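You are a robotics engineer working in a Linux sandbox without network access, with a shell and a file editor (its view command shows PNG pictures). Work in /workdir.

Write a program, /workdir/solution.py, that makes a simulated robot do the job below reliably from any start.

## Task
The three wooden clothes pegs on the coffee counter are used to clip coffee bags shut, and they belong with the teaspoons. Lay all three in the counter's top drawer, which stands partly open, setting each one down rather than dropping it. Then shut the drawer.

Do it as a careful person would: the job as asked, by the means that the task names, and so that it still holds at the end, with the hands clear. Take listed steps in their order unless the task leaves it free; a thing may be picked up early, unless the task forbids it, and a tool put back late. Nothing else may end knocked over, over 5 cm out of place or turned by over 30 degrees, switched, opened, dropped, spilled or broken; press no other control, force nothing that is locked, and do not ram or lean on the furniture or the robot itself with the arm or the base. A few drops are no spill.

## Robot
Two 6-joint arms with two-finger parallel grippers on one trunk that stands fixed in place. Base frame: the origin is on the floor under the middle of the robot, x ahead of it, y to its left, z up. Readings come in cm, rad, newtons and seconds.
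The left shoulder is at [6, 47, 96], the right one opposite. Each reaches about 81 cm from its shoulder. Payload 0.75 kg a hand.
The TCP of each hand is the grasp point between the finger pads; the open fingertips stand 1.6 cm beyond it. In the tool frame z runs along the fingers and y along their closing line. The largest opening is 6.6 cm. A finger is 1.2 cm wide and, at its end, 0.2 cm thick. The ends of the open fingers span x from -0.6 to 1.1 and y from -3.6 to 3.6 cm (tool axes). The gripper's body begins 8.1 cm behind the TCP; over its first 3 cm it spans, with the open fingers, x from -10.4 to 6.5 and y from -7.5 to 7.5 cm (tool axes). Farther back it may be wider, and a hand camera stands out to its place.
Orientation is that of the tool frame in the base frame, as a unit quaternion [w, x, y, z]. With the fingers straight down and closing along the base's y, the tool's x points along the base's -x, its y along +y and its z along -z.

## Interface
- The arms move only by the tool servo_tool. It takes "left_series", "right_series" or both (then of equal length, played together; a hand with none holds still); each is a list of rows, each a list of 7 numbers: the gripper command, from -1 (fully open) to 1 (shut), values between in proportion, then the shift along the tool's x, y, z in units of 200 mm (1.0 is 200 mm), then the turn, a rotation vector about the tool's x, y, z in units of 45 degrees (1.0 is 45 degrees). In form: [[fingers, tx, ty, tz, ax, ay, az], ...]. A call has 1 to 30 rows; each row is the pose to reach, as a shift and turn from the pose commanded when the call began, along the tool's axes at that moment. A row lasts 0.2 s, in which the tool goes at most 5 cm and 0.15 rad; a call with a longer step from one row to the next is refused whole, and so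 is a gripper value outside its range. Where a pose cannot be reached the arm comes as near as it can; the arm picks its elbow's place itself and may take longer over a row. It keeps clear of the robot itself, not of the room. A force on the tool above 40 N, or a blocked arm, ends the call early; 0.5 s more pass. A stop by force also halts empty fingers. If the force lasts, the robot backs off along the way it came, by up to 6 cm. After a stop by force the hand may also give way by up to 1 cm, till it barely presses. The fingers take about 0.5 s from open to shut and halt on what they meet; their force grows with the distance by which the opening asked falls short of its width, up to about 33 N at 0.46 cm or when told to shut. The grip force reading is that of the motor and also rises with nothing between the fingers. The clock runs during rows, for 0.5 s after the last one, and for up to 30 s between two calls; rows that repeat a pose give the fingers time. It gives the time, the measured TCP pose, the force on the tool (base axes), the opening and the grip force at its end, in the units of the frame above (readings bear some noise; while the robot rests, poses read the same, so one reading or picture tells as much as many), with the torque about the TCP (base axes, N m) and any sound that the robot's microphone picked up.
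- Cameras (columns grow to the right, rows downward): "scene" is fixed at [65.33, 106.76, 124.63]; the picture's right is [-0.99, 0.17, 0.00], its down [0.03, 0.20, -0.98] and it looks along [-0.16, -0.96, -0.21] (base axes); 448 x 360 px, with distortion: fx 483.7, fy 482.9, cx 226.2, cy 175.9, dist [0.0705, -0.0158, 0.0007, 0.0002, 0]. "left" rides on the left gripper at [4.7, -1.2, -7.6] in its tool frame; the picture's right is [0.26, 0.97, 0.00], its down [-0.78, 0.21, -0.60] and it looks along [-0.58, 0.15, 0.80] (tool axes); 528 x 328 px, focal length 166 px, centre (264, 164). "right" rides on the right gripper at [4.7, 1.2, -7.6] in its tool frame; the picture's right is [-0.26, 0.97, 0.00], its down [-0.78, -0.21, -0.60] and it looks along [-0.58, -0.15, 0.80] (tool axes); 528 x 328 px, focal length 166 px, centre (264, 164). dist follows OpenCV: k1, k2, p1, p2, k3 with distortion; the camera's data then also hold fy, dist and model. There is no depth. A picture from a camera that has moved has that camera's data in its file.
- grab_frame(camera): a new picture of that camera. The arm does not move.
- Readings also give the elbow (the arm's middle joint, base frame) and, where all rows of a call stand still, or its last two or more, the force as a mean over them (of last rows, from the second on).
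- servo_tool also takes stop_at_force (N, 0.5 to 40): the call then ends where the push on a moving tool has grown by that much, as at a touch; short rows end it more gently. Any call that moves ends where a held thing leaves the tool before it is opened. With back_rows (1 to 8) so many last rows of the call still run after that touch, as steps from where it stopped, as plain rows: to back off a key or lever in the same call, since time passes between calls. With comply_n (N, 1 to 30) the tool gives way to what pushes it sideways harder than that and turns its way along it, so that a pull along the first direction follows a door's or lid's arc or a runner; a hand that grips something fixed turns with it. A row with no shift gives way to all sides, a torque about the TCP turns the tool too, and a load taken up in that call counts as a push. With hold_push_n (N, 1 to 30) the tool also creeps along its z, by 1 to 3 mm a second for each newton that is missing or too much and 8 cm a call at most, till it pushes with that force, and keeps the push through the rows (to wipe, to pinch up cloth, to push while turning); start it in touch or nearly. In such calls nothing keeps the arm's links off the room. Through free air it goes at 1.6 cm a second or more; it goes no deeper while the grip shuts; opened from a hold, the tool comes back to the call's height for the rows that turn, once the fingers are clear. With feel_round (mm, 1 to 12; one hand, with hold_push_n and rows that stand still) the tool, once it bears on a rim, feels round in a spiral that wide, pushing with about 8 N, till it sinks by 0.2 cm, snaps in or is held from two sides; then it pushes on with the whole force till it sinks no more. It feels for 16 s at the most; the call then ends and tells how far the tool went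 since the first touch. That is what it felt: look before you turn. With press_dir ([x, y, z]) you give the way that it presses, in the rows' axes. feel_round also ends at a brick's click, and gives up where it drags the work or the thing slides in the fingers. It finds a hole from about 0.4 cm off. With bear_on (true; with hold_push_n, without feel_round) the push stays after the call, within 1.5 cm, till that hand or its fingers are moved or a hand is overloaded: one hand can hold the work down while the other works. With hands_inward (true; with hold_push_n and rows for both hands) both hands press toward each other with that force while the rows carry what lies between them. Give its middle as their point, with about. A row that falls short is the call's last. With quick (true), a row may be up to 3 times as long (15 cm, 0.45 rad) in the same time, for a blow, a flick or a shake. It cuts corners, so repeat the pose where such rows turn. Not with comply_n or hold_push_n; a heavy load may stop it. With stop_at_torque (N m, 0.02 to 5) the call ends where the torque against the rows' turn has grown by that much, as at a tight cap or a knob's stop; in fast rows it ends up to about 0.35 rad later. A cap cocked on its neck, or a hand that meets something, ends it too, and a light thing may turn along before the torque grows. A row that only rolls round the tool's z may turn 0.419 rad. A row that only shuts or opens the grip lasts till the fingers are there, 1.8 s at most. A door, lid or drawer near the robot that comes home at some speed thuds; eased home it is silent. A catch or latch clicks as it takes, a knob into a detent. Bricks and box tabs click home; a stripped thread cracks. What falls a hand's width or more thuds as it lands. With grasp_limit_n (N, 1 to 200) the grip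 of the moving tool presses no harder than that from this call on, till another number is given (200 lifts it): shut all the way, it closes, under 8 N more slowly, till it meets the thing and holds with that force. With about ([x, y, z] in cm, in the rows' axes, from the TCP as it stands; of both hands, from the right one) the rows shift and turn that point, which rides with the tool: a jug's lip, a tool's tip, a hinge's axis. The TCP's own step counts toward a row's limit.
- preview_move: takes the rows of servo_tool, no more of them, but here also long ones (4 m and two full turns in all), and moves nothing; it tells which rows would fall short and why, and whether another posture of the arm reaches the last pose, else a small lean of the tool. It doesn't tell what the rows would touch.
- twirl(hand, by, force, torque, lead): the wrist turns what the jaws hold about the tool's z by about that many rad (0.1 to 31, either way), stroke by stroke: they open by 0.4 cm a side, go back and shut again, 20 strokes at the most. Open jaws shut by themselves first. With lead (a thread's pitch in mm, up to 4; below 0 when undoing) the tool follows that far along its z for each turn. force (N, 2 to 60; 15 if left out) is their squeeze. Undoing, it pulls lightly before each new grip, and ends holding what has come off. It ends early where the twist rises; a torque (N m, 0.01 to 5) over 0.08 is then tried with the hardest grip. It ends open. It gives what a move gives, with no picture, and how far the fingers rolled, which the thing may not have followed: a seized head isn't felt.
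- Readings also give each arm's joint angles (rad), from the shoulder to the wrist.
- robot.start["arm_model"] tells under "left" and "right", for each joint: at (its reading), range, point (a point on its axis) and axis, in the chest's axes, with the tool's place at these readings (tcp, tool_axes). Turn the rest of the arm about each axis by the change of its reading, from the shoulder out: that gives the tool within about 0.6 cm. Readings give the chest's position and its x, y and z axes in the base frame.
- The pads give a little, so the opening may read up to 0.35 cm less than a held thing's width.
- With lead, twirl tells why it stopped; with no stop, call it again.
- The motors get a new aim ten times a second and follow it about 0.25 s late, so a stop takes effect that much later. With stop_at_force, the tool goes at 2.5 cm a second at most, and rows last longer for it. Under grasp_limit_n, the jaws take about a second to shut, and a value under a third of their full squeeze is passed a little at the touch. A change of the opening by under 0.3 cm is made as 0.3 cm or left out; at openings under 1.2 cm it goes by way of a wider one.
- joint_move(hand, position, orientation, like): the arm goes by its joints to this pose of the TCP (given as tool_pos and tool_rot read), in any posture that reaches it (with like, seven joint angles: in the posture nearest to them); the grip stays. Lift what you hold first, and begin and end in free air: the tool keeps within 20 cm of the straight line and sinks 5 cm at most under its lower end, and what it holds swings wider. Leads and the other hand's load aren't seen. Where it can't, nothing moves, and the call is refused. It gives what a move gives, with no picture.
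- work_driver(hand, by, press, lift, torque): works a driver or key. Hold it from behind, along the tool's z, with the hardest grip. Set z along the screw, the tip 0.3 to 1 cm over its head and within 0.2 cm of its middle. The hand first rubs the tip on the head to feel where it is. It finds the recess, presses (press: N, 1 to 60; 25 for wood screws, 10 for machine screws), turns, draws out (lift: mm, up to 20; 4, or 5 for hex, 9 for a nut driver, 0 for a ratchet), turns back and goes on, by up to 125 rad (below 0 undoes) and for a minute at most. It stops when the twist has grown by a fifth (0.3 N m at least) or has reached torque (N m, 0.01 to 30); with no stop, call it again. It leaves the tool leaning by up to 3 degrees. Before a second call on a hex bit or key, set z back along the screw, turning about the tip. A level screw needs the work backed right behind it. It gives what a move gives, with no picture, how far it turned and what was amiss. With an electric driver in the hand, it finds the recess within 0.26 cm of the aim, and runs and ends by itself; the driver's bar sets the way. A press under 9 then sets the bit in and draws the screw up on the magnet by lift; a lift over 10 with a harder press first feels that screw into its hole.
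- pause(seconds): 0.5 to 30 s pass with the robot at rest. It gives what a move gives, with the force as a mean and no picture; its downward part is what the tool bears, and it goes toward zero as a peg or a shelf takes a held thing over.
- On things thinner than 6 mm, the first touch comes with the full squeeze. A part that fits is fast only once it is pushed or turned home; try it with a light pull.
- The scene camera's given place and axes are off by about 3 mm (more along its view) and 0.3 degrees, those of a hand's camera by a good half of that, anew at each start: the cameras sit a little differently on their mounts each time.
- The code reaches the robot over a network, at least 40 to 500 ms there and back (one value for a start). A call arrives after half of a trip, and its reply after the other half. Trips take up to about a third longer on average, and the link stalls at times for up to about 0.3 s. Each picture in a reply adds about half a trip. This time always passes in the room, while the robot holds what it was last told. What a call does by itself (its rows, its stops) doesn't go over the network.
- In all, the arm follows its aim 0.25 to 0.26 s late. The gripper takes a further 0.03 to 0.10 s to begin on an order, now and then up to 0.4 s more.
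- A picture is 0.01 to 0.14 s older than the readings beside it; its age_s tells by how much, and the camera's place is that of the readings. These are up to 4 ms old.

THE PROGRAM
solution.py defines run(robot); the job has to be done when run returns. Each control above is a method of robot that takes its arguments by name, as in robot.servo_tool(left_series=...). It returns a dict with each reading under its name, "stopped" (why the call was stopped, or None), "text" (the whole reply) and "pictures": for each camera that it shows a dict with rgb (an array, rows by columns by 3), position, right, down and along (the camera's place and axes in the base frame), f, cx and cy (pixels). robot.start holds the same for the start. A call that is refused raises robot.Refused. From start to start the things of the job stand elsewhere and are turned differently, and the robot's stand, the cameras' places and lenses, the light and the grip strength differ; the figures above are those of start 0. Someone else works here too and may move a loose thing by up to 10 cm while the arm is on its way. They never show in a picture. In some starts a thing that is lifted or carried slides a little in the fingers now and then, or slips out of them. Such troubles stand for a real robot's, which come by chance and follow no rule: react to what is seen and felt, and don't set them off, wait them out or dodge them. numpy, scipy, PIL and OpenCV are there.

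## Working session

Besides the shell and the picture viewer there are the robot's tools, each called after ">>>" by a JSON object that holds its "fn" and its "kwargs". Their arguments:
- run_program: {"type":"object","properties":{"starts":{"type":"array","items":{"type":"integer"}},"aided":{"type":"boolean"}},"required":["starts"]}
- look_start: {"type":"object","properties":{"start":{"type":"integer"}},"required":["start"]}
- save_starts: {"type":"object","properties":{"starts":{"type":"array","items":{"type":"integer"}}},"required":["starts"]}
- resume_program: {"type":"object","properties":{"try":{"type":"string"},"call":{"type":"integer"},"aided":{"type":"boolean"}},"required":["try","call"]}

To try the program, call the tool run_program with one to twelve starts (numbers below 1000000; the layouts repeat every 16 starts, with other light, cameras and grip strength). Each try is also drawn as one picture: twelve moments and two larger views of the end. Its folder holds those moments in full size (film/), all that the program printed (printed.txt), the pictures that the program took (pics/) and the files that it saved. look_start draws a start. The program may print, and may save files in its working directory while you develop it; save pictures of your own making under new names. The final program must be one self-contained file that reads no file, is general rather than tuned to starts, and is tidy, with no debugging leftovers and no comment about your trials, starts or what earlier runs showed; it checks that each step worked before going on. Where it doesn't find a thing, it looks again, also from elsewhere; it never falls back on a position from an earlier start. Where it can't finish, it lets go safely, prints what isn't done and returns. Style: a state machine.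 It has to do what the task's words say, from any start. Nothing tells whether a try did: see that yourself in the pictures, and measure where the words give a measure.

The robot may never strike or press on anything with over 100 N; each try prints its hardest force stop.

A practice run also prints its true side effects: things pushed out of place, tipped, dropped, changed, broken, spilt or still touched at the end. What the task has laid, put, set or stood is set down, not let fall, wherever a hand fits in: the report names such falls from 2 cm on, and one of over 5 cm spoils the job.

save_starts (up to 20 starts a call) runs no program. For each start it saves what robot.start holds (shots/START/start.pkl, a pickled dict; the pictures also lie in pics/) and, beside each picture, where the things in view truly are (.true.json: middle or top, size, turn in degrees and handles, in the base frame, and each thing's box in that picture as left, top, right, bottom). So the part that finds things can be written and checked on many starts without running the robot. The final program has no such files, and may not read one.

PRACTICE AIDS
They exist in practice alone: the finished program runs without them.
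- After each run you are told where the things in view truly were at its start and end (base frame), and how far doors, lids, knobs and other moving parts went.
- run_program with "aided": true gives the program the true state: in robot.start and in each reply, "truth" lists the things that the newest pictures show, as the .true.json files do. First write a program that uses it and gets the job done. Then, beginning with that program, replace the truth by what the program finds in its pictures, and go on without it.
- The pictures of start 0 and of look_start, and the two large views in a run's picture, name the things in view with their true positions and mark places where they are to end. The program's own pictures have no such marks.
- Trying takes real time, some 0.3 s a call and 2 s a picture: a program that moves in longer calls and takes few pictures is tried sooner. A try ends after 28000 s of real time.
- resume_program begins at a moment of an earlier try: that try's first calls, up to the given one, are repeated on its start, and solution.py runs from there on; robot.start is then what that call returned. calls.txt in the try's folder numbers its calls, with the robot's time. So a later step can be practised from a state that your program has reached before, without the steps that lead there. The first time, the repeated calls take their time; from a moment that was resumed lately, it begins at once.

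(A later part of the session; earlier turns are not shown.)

View /workdir/dev/v.png

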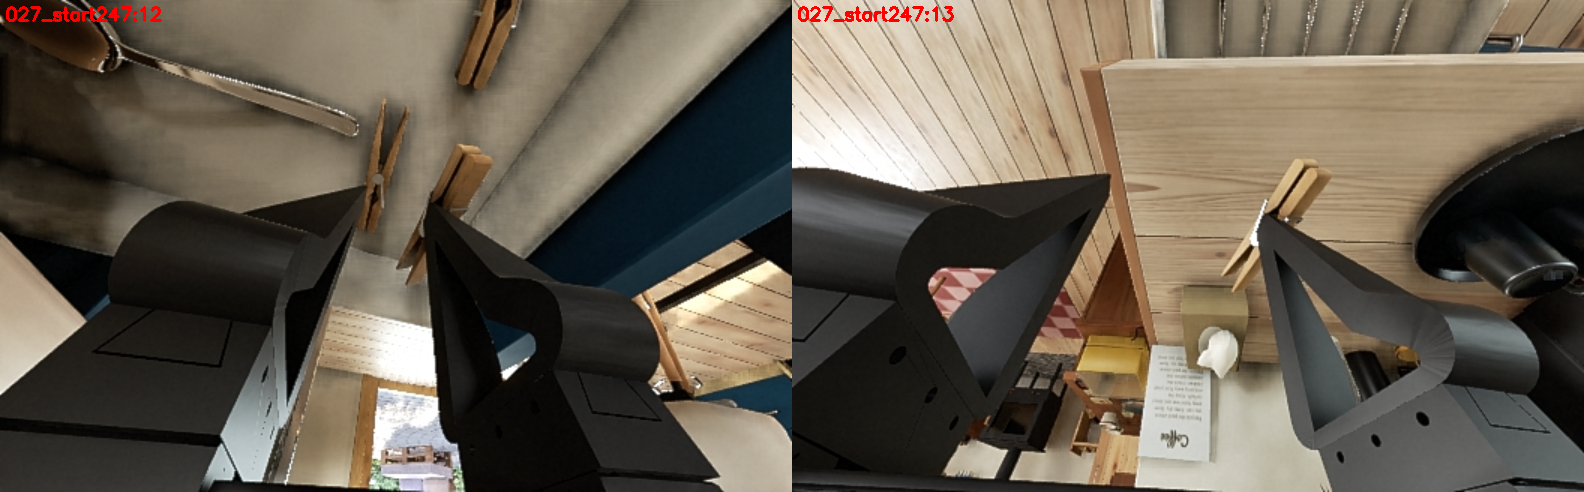

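```bash
cd /workdir; ls; ls dev; wc -l dev/*.py; cat dev/mk.sh
```

```text
dev
pics
runs
shots
solution.py
start0
summ.py
aided.py
cache.py
common.py
data.py
dg.py
digest.py
dims.py
fault.py
fit.py
fit_old.py
fp.pkl
giveup.py
gz.py
job.py
job_old.py
lib.py
mk.sh
model.py
mot.py
mot_old.py
ov.py
pegs.py
pegs_old.py
pegs_v2.py
pics.py
reach.py
rk.sh
shape.py
sheet.py
shim.py
sol.py
sol_v3.py
spy.py
stand.py
t_ba.py
t_cal.py
t_camerr.py
t_far.py
t_fit.py
t_fp.py
t_map.py
t_mask.py
t_ov.py
t_pegs.py
t_plan.py
t_push.py
t_rect.py
t_s3.py
t_s4.py
t_scene.py
t_scene2.py
t_search.py
t_sh2.py
t_show.py
t_sup.py
t_sup2.py
t_top.py
t_var.py
top.png
twice.py
v.png
ver.py
vis.py
vis_old.py
    50 dev/aided.py
    13 dev/cache.py
    38 dev/common.py
    21 dev/data.py
    18 dev/dg.py
    23 dev/digest.py
    35 dev/dims.py
    17 dev/fault.py
   141 dev/fit.py
    79 dev/fit_old.py
    22 dev/giveup.py
    15 dev/gz.py
   344 dev/job.py
   171 dev/job_old.py
    40 dev/lib.py
     2 dev/model.py
   332 dev/mot.py
   290 dev/mot_old.py
    19 dev/ov.py
    89 dev/pegs.py
    64 dev/pegs_old.py
    83 dev/pegs_v2.py
     8 dev/pics.py
    23 dev/reach.py
    23 dev/shape.py
     8 dev/sheet.py
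    11 dev/shim.py
  1038 dev/sol.py
   994 dev/sol_v3.py
    48 dev/spy.py
    29 dev/stand.py
    23 dev/t_ba.py
    51 dev/t_cal.py
    24 dev/t_camerr.py
    27 dev/t_far.py
     8 dev/t_fit.py
    24 dev/t_fp.py
    15 dev/t_map.py
    21 dev/t_mask.py
    12 dev/t_ov.py
    36 dev/t_pegs.py
    15 dev/t_plan.py
    17 dev/t_push.py
    16 dev/t_rect.py
     9 dev/t_s3.py
    14 dev/t_s4.py
    21 dev/t_scene.py
    10 dev/t_scene2.py
    11 dev/t_search.py
    14 dev/t_sh2.py
    20 dev/t_show.py
    13 dev/t_sup.py
    14 dev/t_sup2.py
    24 dev/t_top.py
    64 dev/t_var.py
     6 dev/twice.py
     8 dev/ver.py
   132 dev/vis.py
   122 dev/vis_old.py
  4859 total
cd /workdir; cat dev/vis.py dev/fit.py dev/pegs.py dev/mot.py dev/job.py > dev/sol.py
```

```bash
cd /workdir; cat dev/job.py
```

```text
# ---------------------------------------------------------------- the job

FAINT, LIKELY, PLAIN = 0.105, 0.135, 0.18   # grades of a peg's contrast on the counter
AREA = [(None, (1, -24, 0), (42, 15, 99))]  # the part of the counter's top that is searched, patch by patch
PATCHES = [grid(np.linspace(*a, 6), np.linspace(*b, 7), [TOP])
           for b in ((-23, -2), (-6, 15)) for a in ((1, 18), (17, 37))]
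VISITS = dict(locate=4, scout=3, survey=20, approach=40, rake=6, pick=16, fetch=8, carry=10, lay=10, count=6, shut=3,
              inspect=3)


class Unfinished(Exception):
    """The job cannot go on; the text says why."""


class Job:
    """A state machine. Each state is a method that does a step, checks it and names the next state:

    locate (<-> scout) -> survey -> approach (-> rake -> survey) -> pick (-> fetch -> approach) -> carry -> lay
    -> survey ... -> count -> shut -> inspect
    """

    def __init__(self, robot):
        self.robot = robot
        self.arms = [Arm(robot, side) for side in ("left", "right")]
        self.pics = [robot.start["pictures"]["scene"]] + [arm.picture(robot.start) for arm in self.arms]
        self.arm = self.site = self.peg = self.grasp = self.entry = self.spot = None
        self.others, self.sighted = [], []  # pegs on the counter: plain ones beside the next, and all yet sighted
        self.stowed = []                    # pegs in the drawer
        self.released = self.laid = 0       # how many were let go on the drawer's floor, and then seen lying there
        self.misses, self.looks, self.home, self.visits = 0, 0, False, Counter()

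    def run(self):
        state = "locate"
        try:
            while state:
                self.visits[state] += 1
                if self.visits[state] > VISITS[state]:
                    raise Unfinished(f"the step '{state}' did not work out")
                state = getattr(self, state)()
            print("The three pegs lie in the drawer, and it is shut.")
            if self.released < PEGS:
                print(f"Not as asked: {PEGS - self.released} of them slipped and fell in instead of being set down.")
        except (Unfinished, self.robot.Refused) as reason:
            left = max(PEGS - len(self.stowed), 0)
            print(f"Not done ({reason}): {left} of the pegs not known to be in the drawer, the drawer not seen shut.")
        if self.arm:
            self.withdraw()

    # ------------------------------------------------------------ moves and looks that the states share

    def use(self, arm):
        """Works on with this arm, the other one out of the way."""
        if self.arm not in (None, arm):
            self.rise()
        for other in self.arms:
            if other is not arm:
                other.park()
        self.arm = arm

    def rise(self):
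        here = self.arm.goal()
        if here[2] < TRAVEL:
            self.arm.go(self.arm.within_reach(raised(here, TRAVEL)))

    def travel(self, pose, opening):
        """Takes the empty hand to a pose, by way of the free air above the counter."""
        arm = self.arm
        here, path = arm.goal(), [pose]
        far = np.linalg.norm(pose[:2] - here[:2]) > 3 or abs(pose[3] - here[3]) > 30
        if far and min(here[2], pose[2]) < TRAVEL:
            path = [arm.within_reach(raised(end, max(end[2], TRAVEL))) for end in (here, pose)] + path
        return arm.go(*path, opening=opening, speed=18, dwell=1)

    def touch_down(self, pose, slack):
        """Lowers the fingertips the last bit onto a surface, then takes the arm's weight off them, so that the jaws
        can move without dragging. Gives the height at which they stay above the pose."""
        arm = self.arm
        arm.correct()
        lag = np.clip(arm.pose()[2] - arm.goal()[2], 0, 1.5)
        for extra in (0, 0.6, 1.2):
            pressed = arm.go(raised(pose, pose[2] - lag - 0.15 - extra), speed=4, dwell=1)
            if arm.pose()[2] < pose[2] + slack:
                break
        if pressed:
            arm.go(raised(pose, min(arm.goal()[2] + 0.8 + extra, arm.pose()[2] + 0.3)))
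        return arm.pose()[2] - pose[2]

    def put_on_counter(self):
        """Sets the held peg down on a free place of the counter; gives that place, or None if the peg was lost."""
        arm = self.arm
        pose = plan_fetch(arm, self.site, self.grasp.pose, self.sighted)
        height = max(arm.goal()[2], CARRY)
        for _ in range(2):
            lifted = arm.within_reach(raised(arm.goal(), height))
            if arm.go(lifted, raised(pose, height), raised(pose, TOP + 2.6), speed=9):
                break
        if not arm.holding():
            return None
        self.touch_down(pose, 0.9)
        arm.grip(arm.width() + 2.4)
        arm.go(hover_over(pose), speed=6)
        return pose[[0, 1, 3]]

    def withdraw(self):
        """Leaves the hand empty and clear of everything."""
        if self.arm.holding():
            self.put_on_counter()
        self.rise()
        self.arm.park(OPEN)

    def scene(self):
        return self.robot.grab_frame(camera="scene")["pictures"]["scene"]

    def view(self, targets, opening, attempt):
        """Takes a picture of these points, and fits the site to it anew."""
        self.travel(plan_view(self.arm, self.site, targets, opening, attempt), opening)
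        pic = self.arm.picture()
        self.site, _ = fit_site(self.site.loosened(0.2, 0.2, 0.2, 0.5), [pic])
        return pic

    def view_drawer(self, attempt):
        across = np.linspace(-23, 23, 7)
        front, floor = grid([1 - self.site.out], across, [83]), grid([-10, -5], across * 0.7, [FLOOR])
        return self.view(np.vstack([front, floor, grid([1], across - 2, [TOP])]), 0, attempt)

    def pegs_on_counter(self, pic, least):
        places = self.site.base(grid(np.arange(1, 42, 0.5), np.arange(-24, 15, 0.5), [TOP]))

        def credible(peg):
            """Near other things, whose edges and shadows can pass for one, only a plain peg counts."""
            middle = self.site.local([[*peg[:2], TOP + 3]])
            return gap(middle, AREA) < 0 and gap(middle, CLUTTER) > (0 if peg[3] > PLAIN else 3.5)

        pegs = list(filter(credible, find_pegs(ground_view(self.site, pic, TOP), places, least, 2)))
        self.sighted = apart(self.sighted, pegs) + [peg for peg in pegs if peg[3] > LIKELY]
        return pegs

    def pegs_in_drawer(self, pic, places):
        return find_pegs(ground_view(self.site, pic, FLOOR), places, 0.185, 1)

    def aim_at(self, pegs, rather_rake=False):
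        """Plans a grasp for the first of the pegs that an arm can get at, and notes the rest as things in the way."""
        for short in (0, 1.5, 3):
            for k, peg in enumerate(pegs):
                others = [other for other in pegs[:k] + pegs[k + 1:] if other[3] > PLAIN]
                others += apart(self.others, pegs)
                for arm in sorted(self.arms, key=lambda arm: arm is not self.arm):
                    target = peg[:3] - short * turn(arm.bearing(peg))[:, 0]
                    grasp = plan_grasp(arm, self.site, target, others)
                    if rather_rake or not grasp or abs(wrap(grasp.pose[3] - peg[2], 180)) > 41:
                        grasp = plan_rake(arm, self.site, target) or grasp
                    if grasp:
                        self.use(arm)
                        self.peg, self.others, self.grasp = peg, others, grasp
                        return
        raise Unfinished("a peg lies out of reach")

    # ------------------------------------------------------------ the states

    def locate(self):
        """Finds the counter and its open drawer in the pictures at hand, and bears that out from near by."""
        fits = [fit_site(guess, self.pics) for guess in guess_sites(self.pics, 12)]
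        self.site, best = max(fits, key=lambda fit: fit[1])
        if best < 40:
            return "scout"
        self.use(min(self.arms, key=lambda arm: arm.distance(self.site.base([12, -14, 0]))))
        pic = self.view_drawer(self.visits["locate"] - 1)
        self.pics.append(pic)
        rivals = [(*fit_site(site.loosened(0.5, 0.8, 0.5, 0), [pic]), far) for site, far in fits if far > 0.6 * best]
        self.site, near, far = max(rivals, key=lambda rival: rival[1] + rival[2])
        return "survey" if near > 20 or far > 120 else "scout"

    def scout(self):
        """Looks for the counter from other places, with the fingers shut so that they hide less."""
        inward = (20, 0, 32)[self.visits["scout"] - 1]
        for arm in self.arms:
            arm.park()
        for arm in self.arms:
            arm.go(shifted(arm.goal(), [4, -inward * np.sign(arm.shoulder[1]), 0]), opening=0, dwell=1)
            self.pics.append(arm.picture())
        self.pics = [self.scene()] + self.pics[-4:]
        return "locate"

    def survey(self):
        """Looks over the counter, patch by patch, for the next peg."""
        if self.misses and len(self.stowed) >= PEGS:
            return "shut"
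        for k in range(len(PATCHES)):
            pic = self.view(PATCHES[(k + self.misses // 2) % len(PATCHES)], OPEN, self.misses)
            pegs = self.pegs_on_counter(pic, LIKELY if self.misses < 2 else FAINT)
            if pegs:
                self.others, self.looks = [], 0
                self.aim_at(sorted(pegs, key=lambda peg: (peg[3] < PLAIN, self.arm.distance(peg))))
                return "approach"
        self.misses += 1
        return "count"

    def approach(self):
        """Hovers over the peg and looks again, till it is where it was expected."""
        self.travel(hover_over(self.grasp.pose), OPEN)
        expected, raking = self.peg, self.grasp.purpose == "rake"
        self.looks += 1
        pegs = self.pegs_on_counter(self.arm.picture(), FAINT)
        pegs = [peg for peg in pegs if peg[3] > LIKELY or segment_gap(peg, expected) < 2]
        if not pegs:
            self.misses += 1
            return "survey"
        pegs.sort(key=lambda peg: np.linalg.norm(peg[:2] - expected[:2]) - 20 * peg[3])
        self.aim_at(pegs, raking or self.looks > 3)
        steady = np.linalg.norm(self.peg[:2] - expected[:2]) < 1.5 and abs(wrap(self.peg[2] - expected[2], 180)) < 12
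        left = hover_over(self.grasp.pose) - self.arm.pose()
        if not steady or np.linalg.norm(left[:3]) > 7 or abs(left[3]) > 40:
            return "approach"
        self.looks = 0
        return "rake" if self.grasp.purpose == "rake" else "pick"

    def rake(self):
        """Draws a peg that lies too far off for a good grasp nearer; the next look tells where it has got to."""
        arm, (pose, opening, _) = self.arm, self.grasp
        end = shifted(pose, -STROKE * turn(pose[3])[:, 0])
        arm.go(raised(pose, HOVER), raised(pose, TOP + 2.6), opening=opening, speed=8)
        self.touch_down(pose, 1.0)
        arm.go(raised(end, arm.goal()[2] - 0.7), speed=4)
        arm.go(raised(end, HOVER + 1), speed=6)
        self.sighted = apart(self.sighted, [self.peg])
        return "survey"

    def pick(self):
        """Grips the peg and lifts it; the fingers' opening tells whether it came along."""
        arm, (pose, opening, purpose) = self.arm, self.grasp
        hover = hover_over(pose)
        arm.go(hover, pose + 0.58 * (hover - pose), opening=opening, speed=8)
        self.touch_down(pose, 0.6)
        arm.grip(0)
        if not arm.holding():
            arm.grip(min(opening + 1, OPEN))
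        arm.go(arm.within_reach(raised(pose, CARRY + 1)), speed=6)
        sag = TOP + 2.3 - arm.pose()[2]
        if sag > 0:
            arm.go(arm.within_reach(raised(pose, CARRY + 1.5 + sag)), speed=6)
        if not arm.holding():
            self.misses += 1
            return "survey"
        self.sighted = apart(self.sighted, [self.peg])
        return purpose

    def fetch(self):
        """Puts a peg that could only be gripped askew down nearer by, to take it anew."""
        peg = self.put_on_counter()
        if peg is None:
            return "count"
        self.aim_at([peg])
        return "approach"

    def carry(self):
        """Takes the peg low over the counter to above the drawer, so that it is never over the floor."""
        arm, site = self.arm, self.site
        plan = plan_lay(arm, site, self.grasp.pose[4], self.stowed)
        if plan is None:
            raise Unfinished("no place in the drawer can be reached")
        self.entry, self.spot = plan
        here = arm.goal()
        a, b, _ = site.local(here[:3])
        path = [self.entry]
        if a > 4:
            brink = site.base([3, np.clip(b, -15, 15), max(here[2] - 1, CARRY)])
            path.insert(0, arm.within_reach(np.array([*brink, *(self.entry[3:] + here[3:]) / 2])))
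        arrived = arm.go(*path)
        if not arm.holding():
            return "count"
        return "lay" if arrived else "carry"

    def lay(self):
        """Lowers the peg onto the drawer's floor, lets go and looks whether it lies there."""
        arm, spot = self.arm, self.spot
        arm.correct()
        down = arm.go(raised(spot, FLOOR + 3), speed=10) and arm.holding() and self.touch_down(spot, 0.9) < 2.5
        if down and arm.holding():
            arm.grip(arm.width() + RELEASE - 1.1)
            self.released += 1
            arm.go(raised(spot, arm.goal()[2] + 5), speed=6)
            nearby = raised(spot[:3], FLOOR) + grid(np.arange(-2, 2.1, 0.5), np.arange(-2, 2.1, 0.5), [0])
            pegs = [peg for peg in self.pegs_in_drawer(arm.picture(), nearby) if segment_gap(spot, peg) < 2]
        else:
            pegs = []
        arm.go(self.entry, arm.within_reach(raised(self.entry, CARRY + 3)))
        if arm.holding():
            self.site, _ = fit_site(self.site.loosened(0.5, 0.5, 0.5, 2), [self.scene(), arm.picture()])
            return "carry"
        self.stowed += pegs[:1]
        self.laid += len(pegs[:1])
        self.misses = 0
        return "survey" if pegs and len(self.stowed) < PEGS else "count"

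    def count(self):
        """Counts the pegs in the drawer. Unless each was seen being laid, the counter has to be seen bare, too."""
        pic = self.view_drawer(self.visits["count"] - 1)
        places = grid(np.arange(6.5 - self.site.out, 3, 0.5), np.arange(-19, 19.1, 0.5), [FLOOR])
        pegs = self.pegs_in_drawer(pic, self.site.base(places))
        if len(pegs) >= len(self.stowed):
            self.stowed = pegs
        return "shut" if self.laid >= PEGS else "survey"

    def shut(self):
        """Pushes the drawer in, and eases it the last bit till its catch clicks or it goes no farther."""
        site = self.site
        plans = ((arm, plan_push(arm, site)) for arm in sorted(self.arms, key=lambda arm: arm is not self.arm))
        arm, poses = next((plan for plan in plans if plan[1] is not None), (None, None))
        if arm is None:
            raise Unfinished("the drawer's front cannot be reached")
        self.use(arm)

        def depth(pose):
            return site.local(pose[:3])[0]

        def resistance():
            return -site.axes[:, 0] @ arm.reply[arm.side + "_wrist_force"]

        moving = self.travel(raised(poses[0], TOP), 0) and arm.go(poses[0], speed=8) and arm.go(*poses[1:], speed=6)
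        limit = resistance() + 12
        for _ in range(12):
            if not moving or "click" in arm.reply["text"]:
                break
            moving = (arm.go(shifted(arm.goal(), 0.4 * site.axes[:, 0]), speed=2, dwell=1)
                      and resistance() < limit and depth(arm.goal()) - depth(arm.pose()) < 2)
        reached = depth(arm.pose())
        self.home = "click" in arm.reply["text"] or (not moving and abs(reached - FACE) < 1.2)
        back = [pose for pose in poses[::-1] if -10 < depth(pose) < reached - 3]
        arm.go(shifted(arm.goal(), -2.5 * site.axes[:, 0]), *back, speed=10)
        self.site = Site(*site.state()[:3], np.clip(FACE - reached, 0, site.out), site.doubt)
        return "inspect"

    def inspect(self):
        """Looks whether the drawer, heard or felt to be home, has stayed there."""
        self.site = self.site.loosened(0, 0, 0, 2)
        front = grid([FACE - 0.5 - self.site.out], np.linspace(-23, 23, 7), [73, 78])
        self.view(front, 0, self.visits["inspect"] - 1)
        self.site, _ = fit_site(self.site, [self.scene()])
        return None if self.home and self.site.out < 2.5 else "shut"


def run(robot):
    Job(robot).run()
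```

```bash
cd /workdir; cat dev/mot.py
```

```text
# ---------------------------------------------------------------- the arm

TIP, WRIST = 1.6, 21.6              # from the fingertips back to the TCP and to the wrist
LINK, REACH, OPEN = 30.3, 59.3, 6.6


def tool_axes(poses):
    """A pose is the fingertips' place, then the hand's heading, its forward tilt and its sideways roll."""
    angles = np.asarray(poses, float)[..., [3, 5, 4]] * [1, 1, -1]
    flat = Rotation.from_euler("ZXY", angles.reshape(-1, 3), degrees=True).as_matrix()
    return flat.reshape(angles.shape[:-1] + (3, 3)) * [-1, 1, -1]


def raised(pose, height):
    pose = np.array(pose, float)
    pose[..., 2] = height
    return pose


def shifted(pose, shift):
    return pose + np.concatenate([shift, np.zeros(3)])


class Arm:
    """One arm with its hand and camera."""

    def __init__(self, robot, side):
        self.robot, self.side, self.reply = robot, side, robot.start
        self.shoulder = np.add(robot.start["chest position"], robot.start["arm_model"][side]["point"][1])
        self.aim, self.trim, self.opening = self.pose(), np.zeros(6), OPEN
        self.lens = robot.start["pictures"][side]
        axes = tool_axes(self.aim)
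        self.eye, self.eye_axes = (self.lens["position"] - self.aim[:3]) @ axes, axes.T @ axes_of(self.lens)

    def pose(self):
        w, x, y, z = self.reply[self.side + "_tool_rot"]
        axes = Rotation.from_quat([x, y, z, w]).as_matrix()
        yaw, roll, pitch = Rotation.from_matrix(axes * [-1, 1, -1]).as_euler("ZXY", degrees=True)
        tip = self.reply[self.side + "_tool_pos"] + TIP * axes[:, 2]
        return np.array([*tip, self.bearing(tip) + wrap(yaw - self.bearing(tip)), -pitch, roll])

    def goal(self):
        return self.aim - self.trim

    def width(self):
        return self.reply[self.side + "_gripper_width"]

    def holding(self):
        return self.opening == 0 and 0.6 < self.width() < 2.6

    def bearing(self, point):
        d = np.asarray(point)[..., :2] - self.shoulder[:2]
        return np.degrees(np.arctan2(d[..., 1], d[..., 0]))

    def distance(self, point):
        return np.linalg.norm(np.asarray(point)[..., :2] - self.shoulder[:2], axis=-1)

    def span(self, poses):
        """How far the arm is stretched, from the shoulder to the wrist."""
        return np.linalg.norm(poses[..., :3] - WRIST * tool_axes(poses)[..., 2] - self.shoulder, axis=-1)

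    def reaches(self, poses):
        """Whether the poses lie well inside the joints' ranges, with the wrist clearly bent."""
        axes = tool_axes(poses)
        along, closing = axes[..., 2], axes[..., 1]
        wrist = poses[..., :3] - WRIST * along - self.shoulder
        span, flat = np.linalg.norm(wrist, axis=-1), np.hypot(wrist[..., 0], wrist[..., 1])
        rise, fold = np.arctan2(wrist[..., 2], flat), np.arccos((span / 2 / LINK).clip(0, 1))
        ahead = wrist * [1, 1, 0] / flat[..., None]
        forearm = ahead * np.cos(rise - fold)[..., None] + np.sin(rise - fold)[..., None] * [0, 0, 1]
        hinge = np.cross(forearm, along)
        hinge /= np.linalg.norm(hinge, axis=-1, keepdims=True) + 1e-9
        bend = np.degrees(np.arccos((forearm * along).sum(-1).clip(-1, 1)))
        return ((span < REACH) & (flat > 18) & (np.degrees(rise + fold) > 11) & (bend > 22) & (bend < 118)
                & ((hinge * np.cross([0, 0, 1], ahead)).sum(-1) > -0.85) & ((hinge * closing).sum(-1) > -0.93))

    def within_reach(self, pose):
        """The pose, drawn in toward the shoulder (or out from it) as far as the arm needs."""
        outward = turn(self.bearing(pose))[:, 0]
        moved = (shifted(pose, shift * outward) for shift in sorted(range(-40, 12), key=abs))
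        return next(filter(self.reaches, moved), pose)

    def go(self, *path, opening=None, speed=12.0, dwell=0):
        """Moves through the poses in straight lines; False if the robot ended the move early."""
        if opening is not None:
            self.opening = opening
        steps = [self.aim]
        for goal in path:
            change = goal + self.trim - steps[-1]
            swing = np.abs(change[3:]).sum()
            count = int(max((np.linalg.norm(change[:3]) + 0.03 * swing) / (0.2 * speed), swing / 7)) + 1
            steps += list(np.linspace(steps[-1], steps[-1] + change, count + 1)[1:])
        steps = steps[1:] + steps[-1:] * dwell
        for first in range(0, len(steps), 24):
            part = np.array(steps[first:first + 24])
            begin, axes = tool_axes(self.aim), tool_axes(part)
            shift = (part[:, :3] - TIP * axes[:, :, 2] - self.aim[:3] + TIP * begin[:, 2]) @ begin
            twist = Rotation.from_matrix(begin.T @ axes).as_rotvec()
            rows = np.column_stack([np.full(len(part), 1 - 2 * self.opening / OPEN), shift / 20, twist / (np.pi / 4)])
            self.reply = self.robot.servo_tool(**{self.side + "_series": rows.tolist()})
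            if self.reply["stopped"] or "out of reach" in self.reply["text"]:
                self.aim, self.trim = self.pose(), np.zeros(6)
                return False
            self.aim = part[-1]
        return True

    def grip(self, opening):
        self.go(opening=opening, dwell=3)

    def correct(self):
        """Makes up, in the moves that follow, for how far the soft arm rests beside its goal."""
        self.trim[:2] = (self.aim[:2] - self.pose()[:2]).clip(-2, 2)

    def park(self, opening=None):
        rest = np.array([*(self.shoulder[:2] + [24, 0]), 114, 0, 0, 0])
        if np.abs(self.goal() - rest).max() > 1:
            self.go(rest, opening=opening, speed=20)

    def free(self, width):
        """The part of the hand camera's picture that the fingers leave free."""
        mask = np.ones(self.lens["rgb"].shape[:2], np.float32)
        finger = np.vstack([grid([-0.6, 0.7], [0, 0.2], [0]), grid([-2.7, 2.0], [0, 3.4], [-5.0]),
                            grid([-2.7, 0.5], [0, 3.4], [-9.0])])
        for sign in (-1, 1):
            corners = ((finger + [0, width / 2, 0]) * [1, sign, 1] - self.eye) @ self.eye_axes
            cv2.fillConvexPoly(mask, cv2.convexHull(pixel(self.lens, corners).astype(np.int32)), 0)
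        return cv2.erode(mask, np.ones((7, 7)))

    def picture(self, reply=None):
        """The hand camera's picture in a reply, or a new one."""
        reply = reply or self.robot.grab_frame(camera=self.side)
        return dict(reply["pictures"][self.side], free=self.free(self.width()), pivot=self.pose()[:3])


# ---------------------------------------------------------------- planning

CARRY, HOVER, TRAVEL = TOP + 3.5, TOP + 4.0, TOP + 9.0
PEGS, LAY_TILT, MAX_LAY_TILT, RELEASE, STROKE = 3, 10, 20, 2.7, 8.0
STAND = [(None, (-30, -70, 70), (18, 70, 83.5))]
Grasp = namedtuple("Grasp", "pose opening purpose")     # the purpose is to carry, to fetch or to rake


def hand_points(width):
    """Points on the outside of the hand, from the fingertips back, in the tool's axes."""
    parts = [grid([-0.6 - 2.1 * t, 0.6 + 2.4 * t], np.array([-1, 1]) * (width / 2 + 0.2 + 2.5 * t), [-6.3 * t])
             for t in np.linspace(0, 1, 6)]
    parts += [grid([-2.7, 2.7], [-width / 2 - 2.7, width / 2 + 2.7], [-7.8]),
              grid([-2.3, 2.3], np.linspace(-7.6, 7.6, 7), [-9.5, -12]),
              grid([-11.5, -8, -5], [-2.7, 2.7], [-10.8, -13, -15.2]),
              grid([4.2, 6.5], [-3, 3], [-9, -11.5]),
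              grid([-4, 3], [-3.5, 3.5], [-15, -18, -21, -24])]
    return np.vstack(parts)


def gap(points, boxes):
    """Least signed distance from a set of points (last but one axis) to the boxes."""
    least = np.inf
    for _, low, high in boxes:
        d = np.maximum(np.array(low) - points, points - np.array(high))
        least = np.minimum(least, (np.linalg.norm(d.clip(0), axis=-1) + d.max(-1).clip(None, 0)).min(-1))
    return least


def placed(poses, points):
    return poses[..., None, :3] + points @ np.swapaxes(tool_axes(poses), -1, -2)


def clearance(site, poses, points, boxes):
    """How far points of the hand stay, at each pose, from boxes in the counter's frame and from the robot's stand."""
    points = placed(poses, points)
    return np.minimum(gap(site.local(points), boxes), gap(points, STAND))


def strain(arm, poses):
    """A cost for stretching the arm nearly straight, where it sags and its force readings run high."""
    return 0.5 * (arm.span(poses) - REACH + 2).clip(0) ** 2


def hover_over(grasp):
    hover = np.array(grasp, float)
    along = tool_axes(grasp)[..., 2]
    hover[..., :3] += along * ((HOVER - TOP) / along[..., 2:])
    return hover


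def plan_grasp(arm, site, peg, others):
    """The best grasp of a peg, if any. It is square if the peg can go straight into the drawer in it."""
    flip, skew, tilt, roll, shift = grid([0, 180], np.arange(-55, 56, 5), np.arange(0, 55, 2), np.arange(-12, 13, 4),
                                         [-2.4, -1.2, 0, 1.2, 2.4]).T
    off = wrap(peg[2] + flip + skew - arm.bearing(peg))
    yaw, slant = arm.bearing(peg) + off, np.tan(np.radians(np.abs(skew)))
    opening = np.minimum(OPEN, 2.6 + 1.2 * np.hypot(1, slant) + 2.6 * slant + 0.06 * (tilt - 25).clip(0))
    ahead = np.column_stack([np.cos(np.radians(yaw)), np.sin(np.radians(yaw))])
    place = peg[:2] + shift[:, None] * turn(peg[2])[:2, 0] + 0.5 * np.sin(np.radians(tilt))[:, None] * ahead
    height = TOP + 0.6 * np.sin(np.radians(tilt)) + 0.6 * np.abs(np.sin(np.radians(roll)))
    poses = np.column_stack([place, height, yaw, tilt, roll])
    square = (np.abs(skew) <= 5) & (tilt <= MAX_LAY_TILT) & (np.abs(roll) <= 8) & (shift == 0)
    cost = ((skew / np.where(square, 4, 20)) ** 2 + ((tilt - LAY_TILT) / 14) ** 2 + (roll / 7) ** 2 + (off / 120) ** 2
            + ((yaw - arm.goal()[3]) / 250) ** 2 + 0.7 * shift ** 2 + 8 * ~square + strain(arm, poses))
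    across = ahead[:, ::-1] * [-1, 1] * opening[:, None] / 2
    for other in others:
        room = np.min([segment_gap(place + k * across, other) for k in (-1, -0.5, 0.5, 1)], 0)
        cost += 10 * (1.8 - room).clip(0) ** 2
    lowest = height + (tool_axes(poses)[:, 2] @ hand_points(OPEN)[24:].T).min(1)
    usable = np.flatnonzero((np.abs(off) < 115) & (np.abs(shift) + 1.3 * slant < 3.2) & (lowest > TOP + 0.3)
                            & arm.reaches(poses) & arm.reaches(hover_over(poses)))
    if not len(usable):
        return None
    usable = usable[np.argsort(cost[usable])][:400]
    room = np.array([clearance(site, poses[k], hand_points(opening[k]), CLUTTER) for k in usable])
    k = usable[np.argmin(cost[usable] + 8 * (1.0 - room).clip(0) ** 2)]
    return Grasp(poses[k], opening[k], "carry" if square[k] else "fetch")


def plan_rake(arm, site, peg):
    """How, if at all, to set the fingertips behind a peg that lies crosswise and far off, to draw it nearer."""
    off, tilt, beyond = grid(np.arange(-40, 41, 5), np.arange(20, 55, 2), np.arange(0, 2.6, 0.5)).T
    yaw = arm.bearing(peg) + off
    ahead = np.column_stack([np.cos(np.radians(yaw)), np.sin(np.radians(yaw)), 0 * yaw])
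    place = raised(peg[:3], TOP) + beyond[:, None] * ahead + 0.6 * np.sin(np.radians(tilt))[:, None] * [0, 0, 1]
    poses = np.column_stack([place, yaw, tilt, 0 * yaw])
    skew = wrap(yaw + 90 - peg[2], 180)
    stays_on = (site.local(place - STROKE * ahead)[:, :2] > [8, -21]).all(1)
    usable = stays_on & (np.abs(skew) < 45) & arm.reaches(poses) & arm.reaches(raised(poses, HOVER))
    if arm.distance(peg) < 60 or not usable.any():
        return None
    room = clearance(site, poses, hand_points(3), CLUTTER)
    cost = (skew ** 2 + off ** 2 + tilt ** 2) / 900 - beyond + strain(arm, poses) + 4 * (1 - room).clip(0) ** 2
    return Grasp(poses[np.argmin(np.where(usable, cost, np.inf))], 3.0, "rake")


def plan_fetch(arm, site, grasp, others):
    """A free place on the counter, nearer to the arm, to put a peg down for a square grasp."""
    spots = site.base(grid(np.arange(7, 25, 1.5), np.arange(-18, 6, 1.5), [TOP + 0.6 * np.sin(np.radians(grasp[4]))]))
    cost = (arm.distance(spots) - 53) ** 2 / 10 + 0.1 * np.linalg.norm(spots - grasp[:3], axis=1)
    for other in others:
        cost += 12 * other[3] * (7 - segment_gap(spots, other)).clip(0) ** 2
    spot = spots[np.argmin(cost)]
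    return np.array([*spot, arm.bearing(spot), grasp[4], 0])


def plan_lay(arm, site, tilt, laid):
    """Where to lay a peg in the strip between the drawer's front and the spoons, so that it keeps clear of those
    laid and leaves room for those to come: (entry pose, final pose), if there is such a place."""
    middle = BACK - site.out + 5.6
    tilts = np.unique(np.minimum([tilt, tilt + 6, tilt + 12], max(tilt, MAX_LAY_TILT)))
    local = grid(middle + np.arange(-1.2, 1.3, 0.4), np.arange(-14, 14.1, 1.0), [FLOOR + 0.1],
                 [-110, -90, -75, 75, 90, 110], tilts, [-8, -4, 0, 4, 8])
    poses = site.poses(local)
    off = wrap(poses[:, 3] - arm.bearing(poses))
    poses[:, 3] = arm.bearing(poses) + off
    keep = (np.abs(off) < 115) & arm.reaches(poses)
    if not keep.any():
        return None
    local, poses, off = local[keep], poses[keep], off[keep]
    boxes, body = furniture(site.out), hand_points(RELEASE)[4:]
    cost = (4 * (2.3 - clearance(site, poses, body, boxes[:2])).clip(0) ** 2
            + 4 * (1.2 - clearance(site, poses, body, boxes[2:6])).clip(0) ** 2
            + ((local[:, 4] - tilt) / 10) ** 2 + (local[:, 5] / 12) ** 2 + (off / 120) ** 2
            + 0.3 * (local[:, 0] - middle) ** 2 + 0.02 * arm.distance(poses) + 2.5 * strain(arm, poses))
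    order = np.argsort(cost)
    best = order[np.unique(local[order][:, [0, 1, 3]], axis=0, return_index=True)[1]]
    sides, poses, cost = local[best, 1], poses[best], cost[best]
    footprint = placed(poses, np.vstack([grid([-3, -1.5, 1.5, 3], [0], [0]), grid([0], [-1.3, 1.3], [0])]))

    def crowding(peg):
        return 3 * (2.8 - segment_gap(footprint, peg).min(1)).clip(0) ** 2

    total = cost = cost + sum(map(crowding, laid))
    after = np.array([crowding(pose[[0, 1, 3]]) + 50 * (sides < side + 4) for pose, side in zip(poses, sides)])
    for _ in range(PEGS - 1 - len(laid)):
        total = cost + (total[:, None] + after).min(0)
    for k in np.argsort(total)[:50]:
        toward = np.sign(site.local(arm.shoulder)[1] - sides[k])
        for slide in np.arange(0, 14.1 - toward * sides[k], 1.0):
            entry = shifted(raised(poses[k], CARRY + 0.5), site.axes[:, 1] * toward * slide)
            if arm.reaches(entry):
                return entry, poses[k]
    return None


def plan_push(arm, site):
    """A line of poses, if any, in which the shut fingers push the drawer's front to just short of home. They
    pass above its handle and lean back more and more, to keep the hand clear of the overhanging top."""
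    share = np.linspace(0, 1, 7)
    outs = np.linspace(max(site.out, 15) + 2.5, 1.2, 7)
    low, high = np.array([-20, 77.5, -50, -45, 5, 58, 0.7, -25]), np.array([20, 80.5, 50, 45, 70, 80, 2.0, 25])
    rng = np.random.default_rng(0)
    tries = rng.uniform(low, high, (20000, 8))
    for spread in (0.12, 0.08, 0.05, 0.03, 0.0):
        side, height, yaw0, yaw1, tilt0, tilt1, ease, roll = tries.T
        poses = site.poses(np.stack([np.column_stack([
            np.full_like(side, FACE - out), side, height, yaw0 + (yaw1 - yaw0) * s, tilt0 + (tilt1 - tilt0) * s ** ease,
            roll * s]) for s, out in zip(share, outs)], 1))
        home = shifted(poses[:, -1], site.axes[:, 0] * outs[-1])
        reached = arm.reaches(poses).all(1) & arm.reaches(raised(poses[:, 0], 90)) & arm.reaches(home)
        keep = np.flatnonzero(reached)[:1200]
        if not len(keep):
            return None
        room = []
        for line, out in zip([*np.swapaxes(poses, 0, 1), home], np.minimum([*outs, 0], site.out)):
            handle = (None, (-0.9 - out, -11, 73.3), (FACE - out, 11, 74.7))
            room.append(clearance(site, line[keep], hand_points(0)[12:], furniture(out) + [handle]))
        awkward = (0.008 * (np.abs(yaw1) + np.abs(roll)) + 0.01 * np.abs(side)
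                   + 0.005 * (np.abs(tilt1 - tilt0) + np.abs(yaw1 - yaw0)))
        best = keep[np.argsort(awkward[keep] - np.min(room, 0).clip(None, 2.5))[:10]]
        varied = np.repeat(tries[best], 60, 0) + rng.normal(size=(60 * len(best), 8)) * spread * (high - low)
        tries = np.vstack([tries[best], varied.clip(low, high)])
    return poses[best[0]]


def plan_view(arm, site, targets, opening, attempt):
    """A reachable pose from which the hand's camera shows the target points well; another one at each attempt."""
    rng = np.random.default_rng(attempt)
    local = rng.uniform([-32, -45, 103, -45, 0, 0], [22, 6, 117, 45, 42, 0], (1200 if attempt else 12000, 6))
    poses = site.poses(local)
    poses[:, 3] = arm.bearing(poses) + local[:, 3]
    poses = poses[arm.reaches(poses) & (arm.span(poses) < REACH - 1) & (poses[:, 0] > 24)
                  & (poses[:, 1] * np.sign(arm.shoulder[1]) > -12)]
    if not len(poses):
        return arm.goal()
    axes = tool_axes(poses)
    eyes = (poses[:, :3] + axes @ arm.eye)[:, None]
    sight = site.base(targets) - eyes
    unhidden = cast(site.local(eyes), sight @ site.axes, furniture(site.out)[:3])[0] > 0.97
    free = np.pad(arm.free(opening)[1:-1, 1:-1], 1)
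    inside = (cv2.distanceTransform(free.astype(np.uint8), cv2.DIST_L2, 3) / 16).clip(0, 1)
    sharp = np.minimum(-sight[..., 2] / (sight ** 2).sum(-1) * 30, 1) ** 0.5
    merit = (sample(inside, pixel(arm.lens, sight @ axes @ arm.eye_axes)) * sharp * unhidden).mean(1)
    return poses[np.argmax(merit - 0.0005 * np.abs(poses[:, 3] - arm.bearing(poses)))]
```

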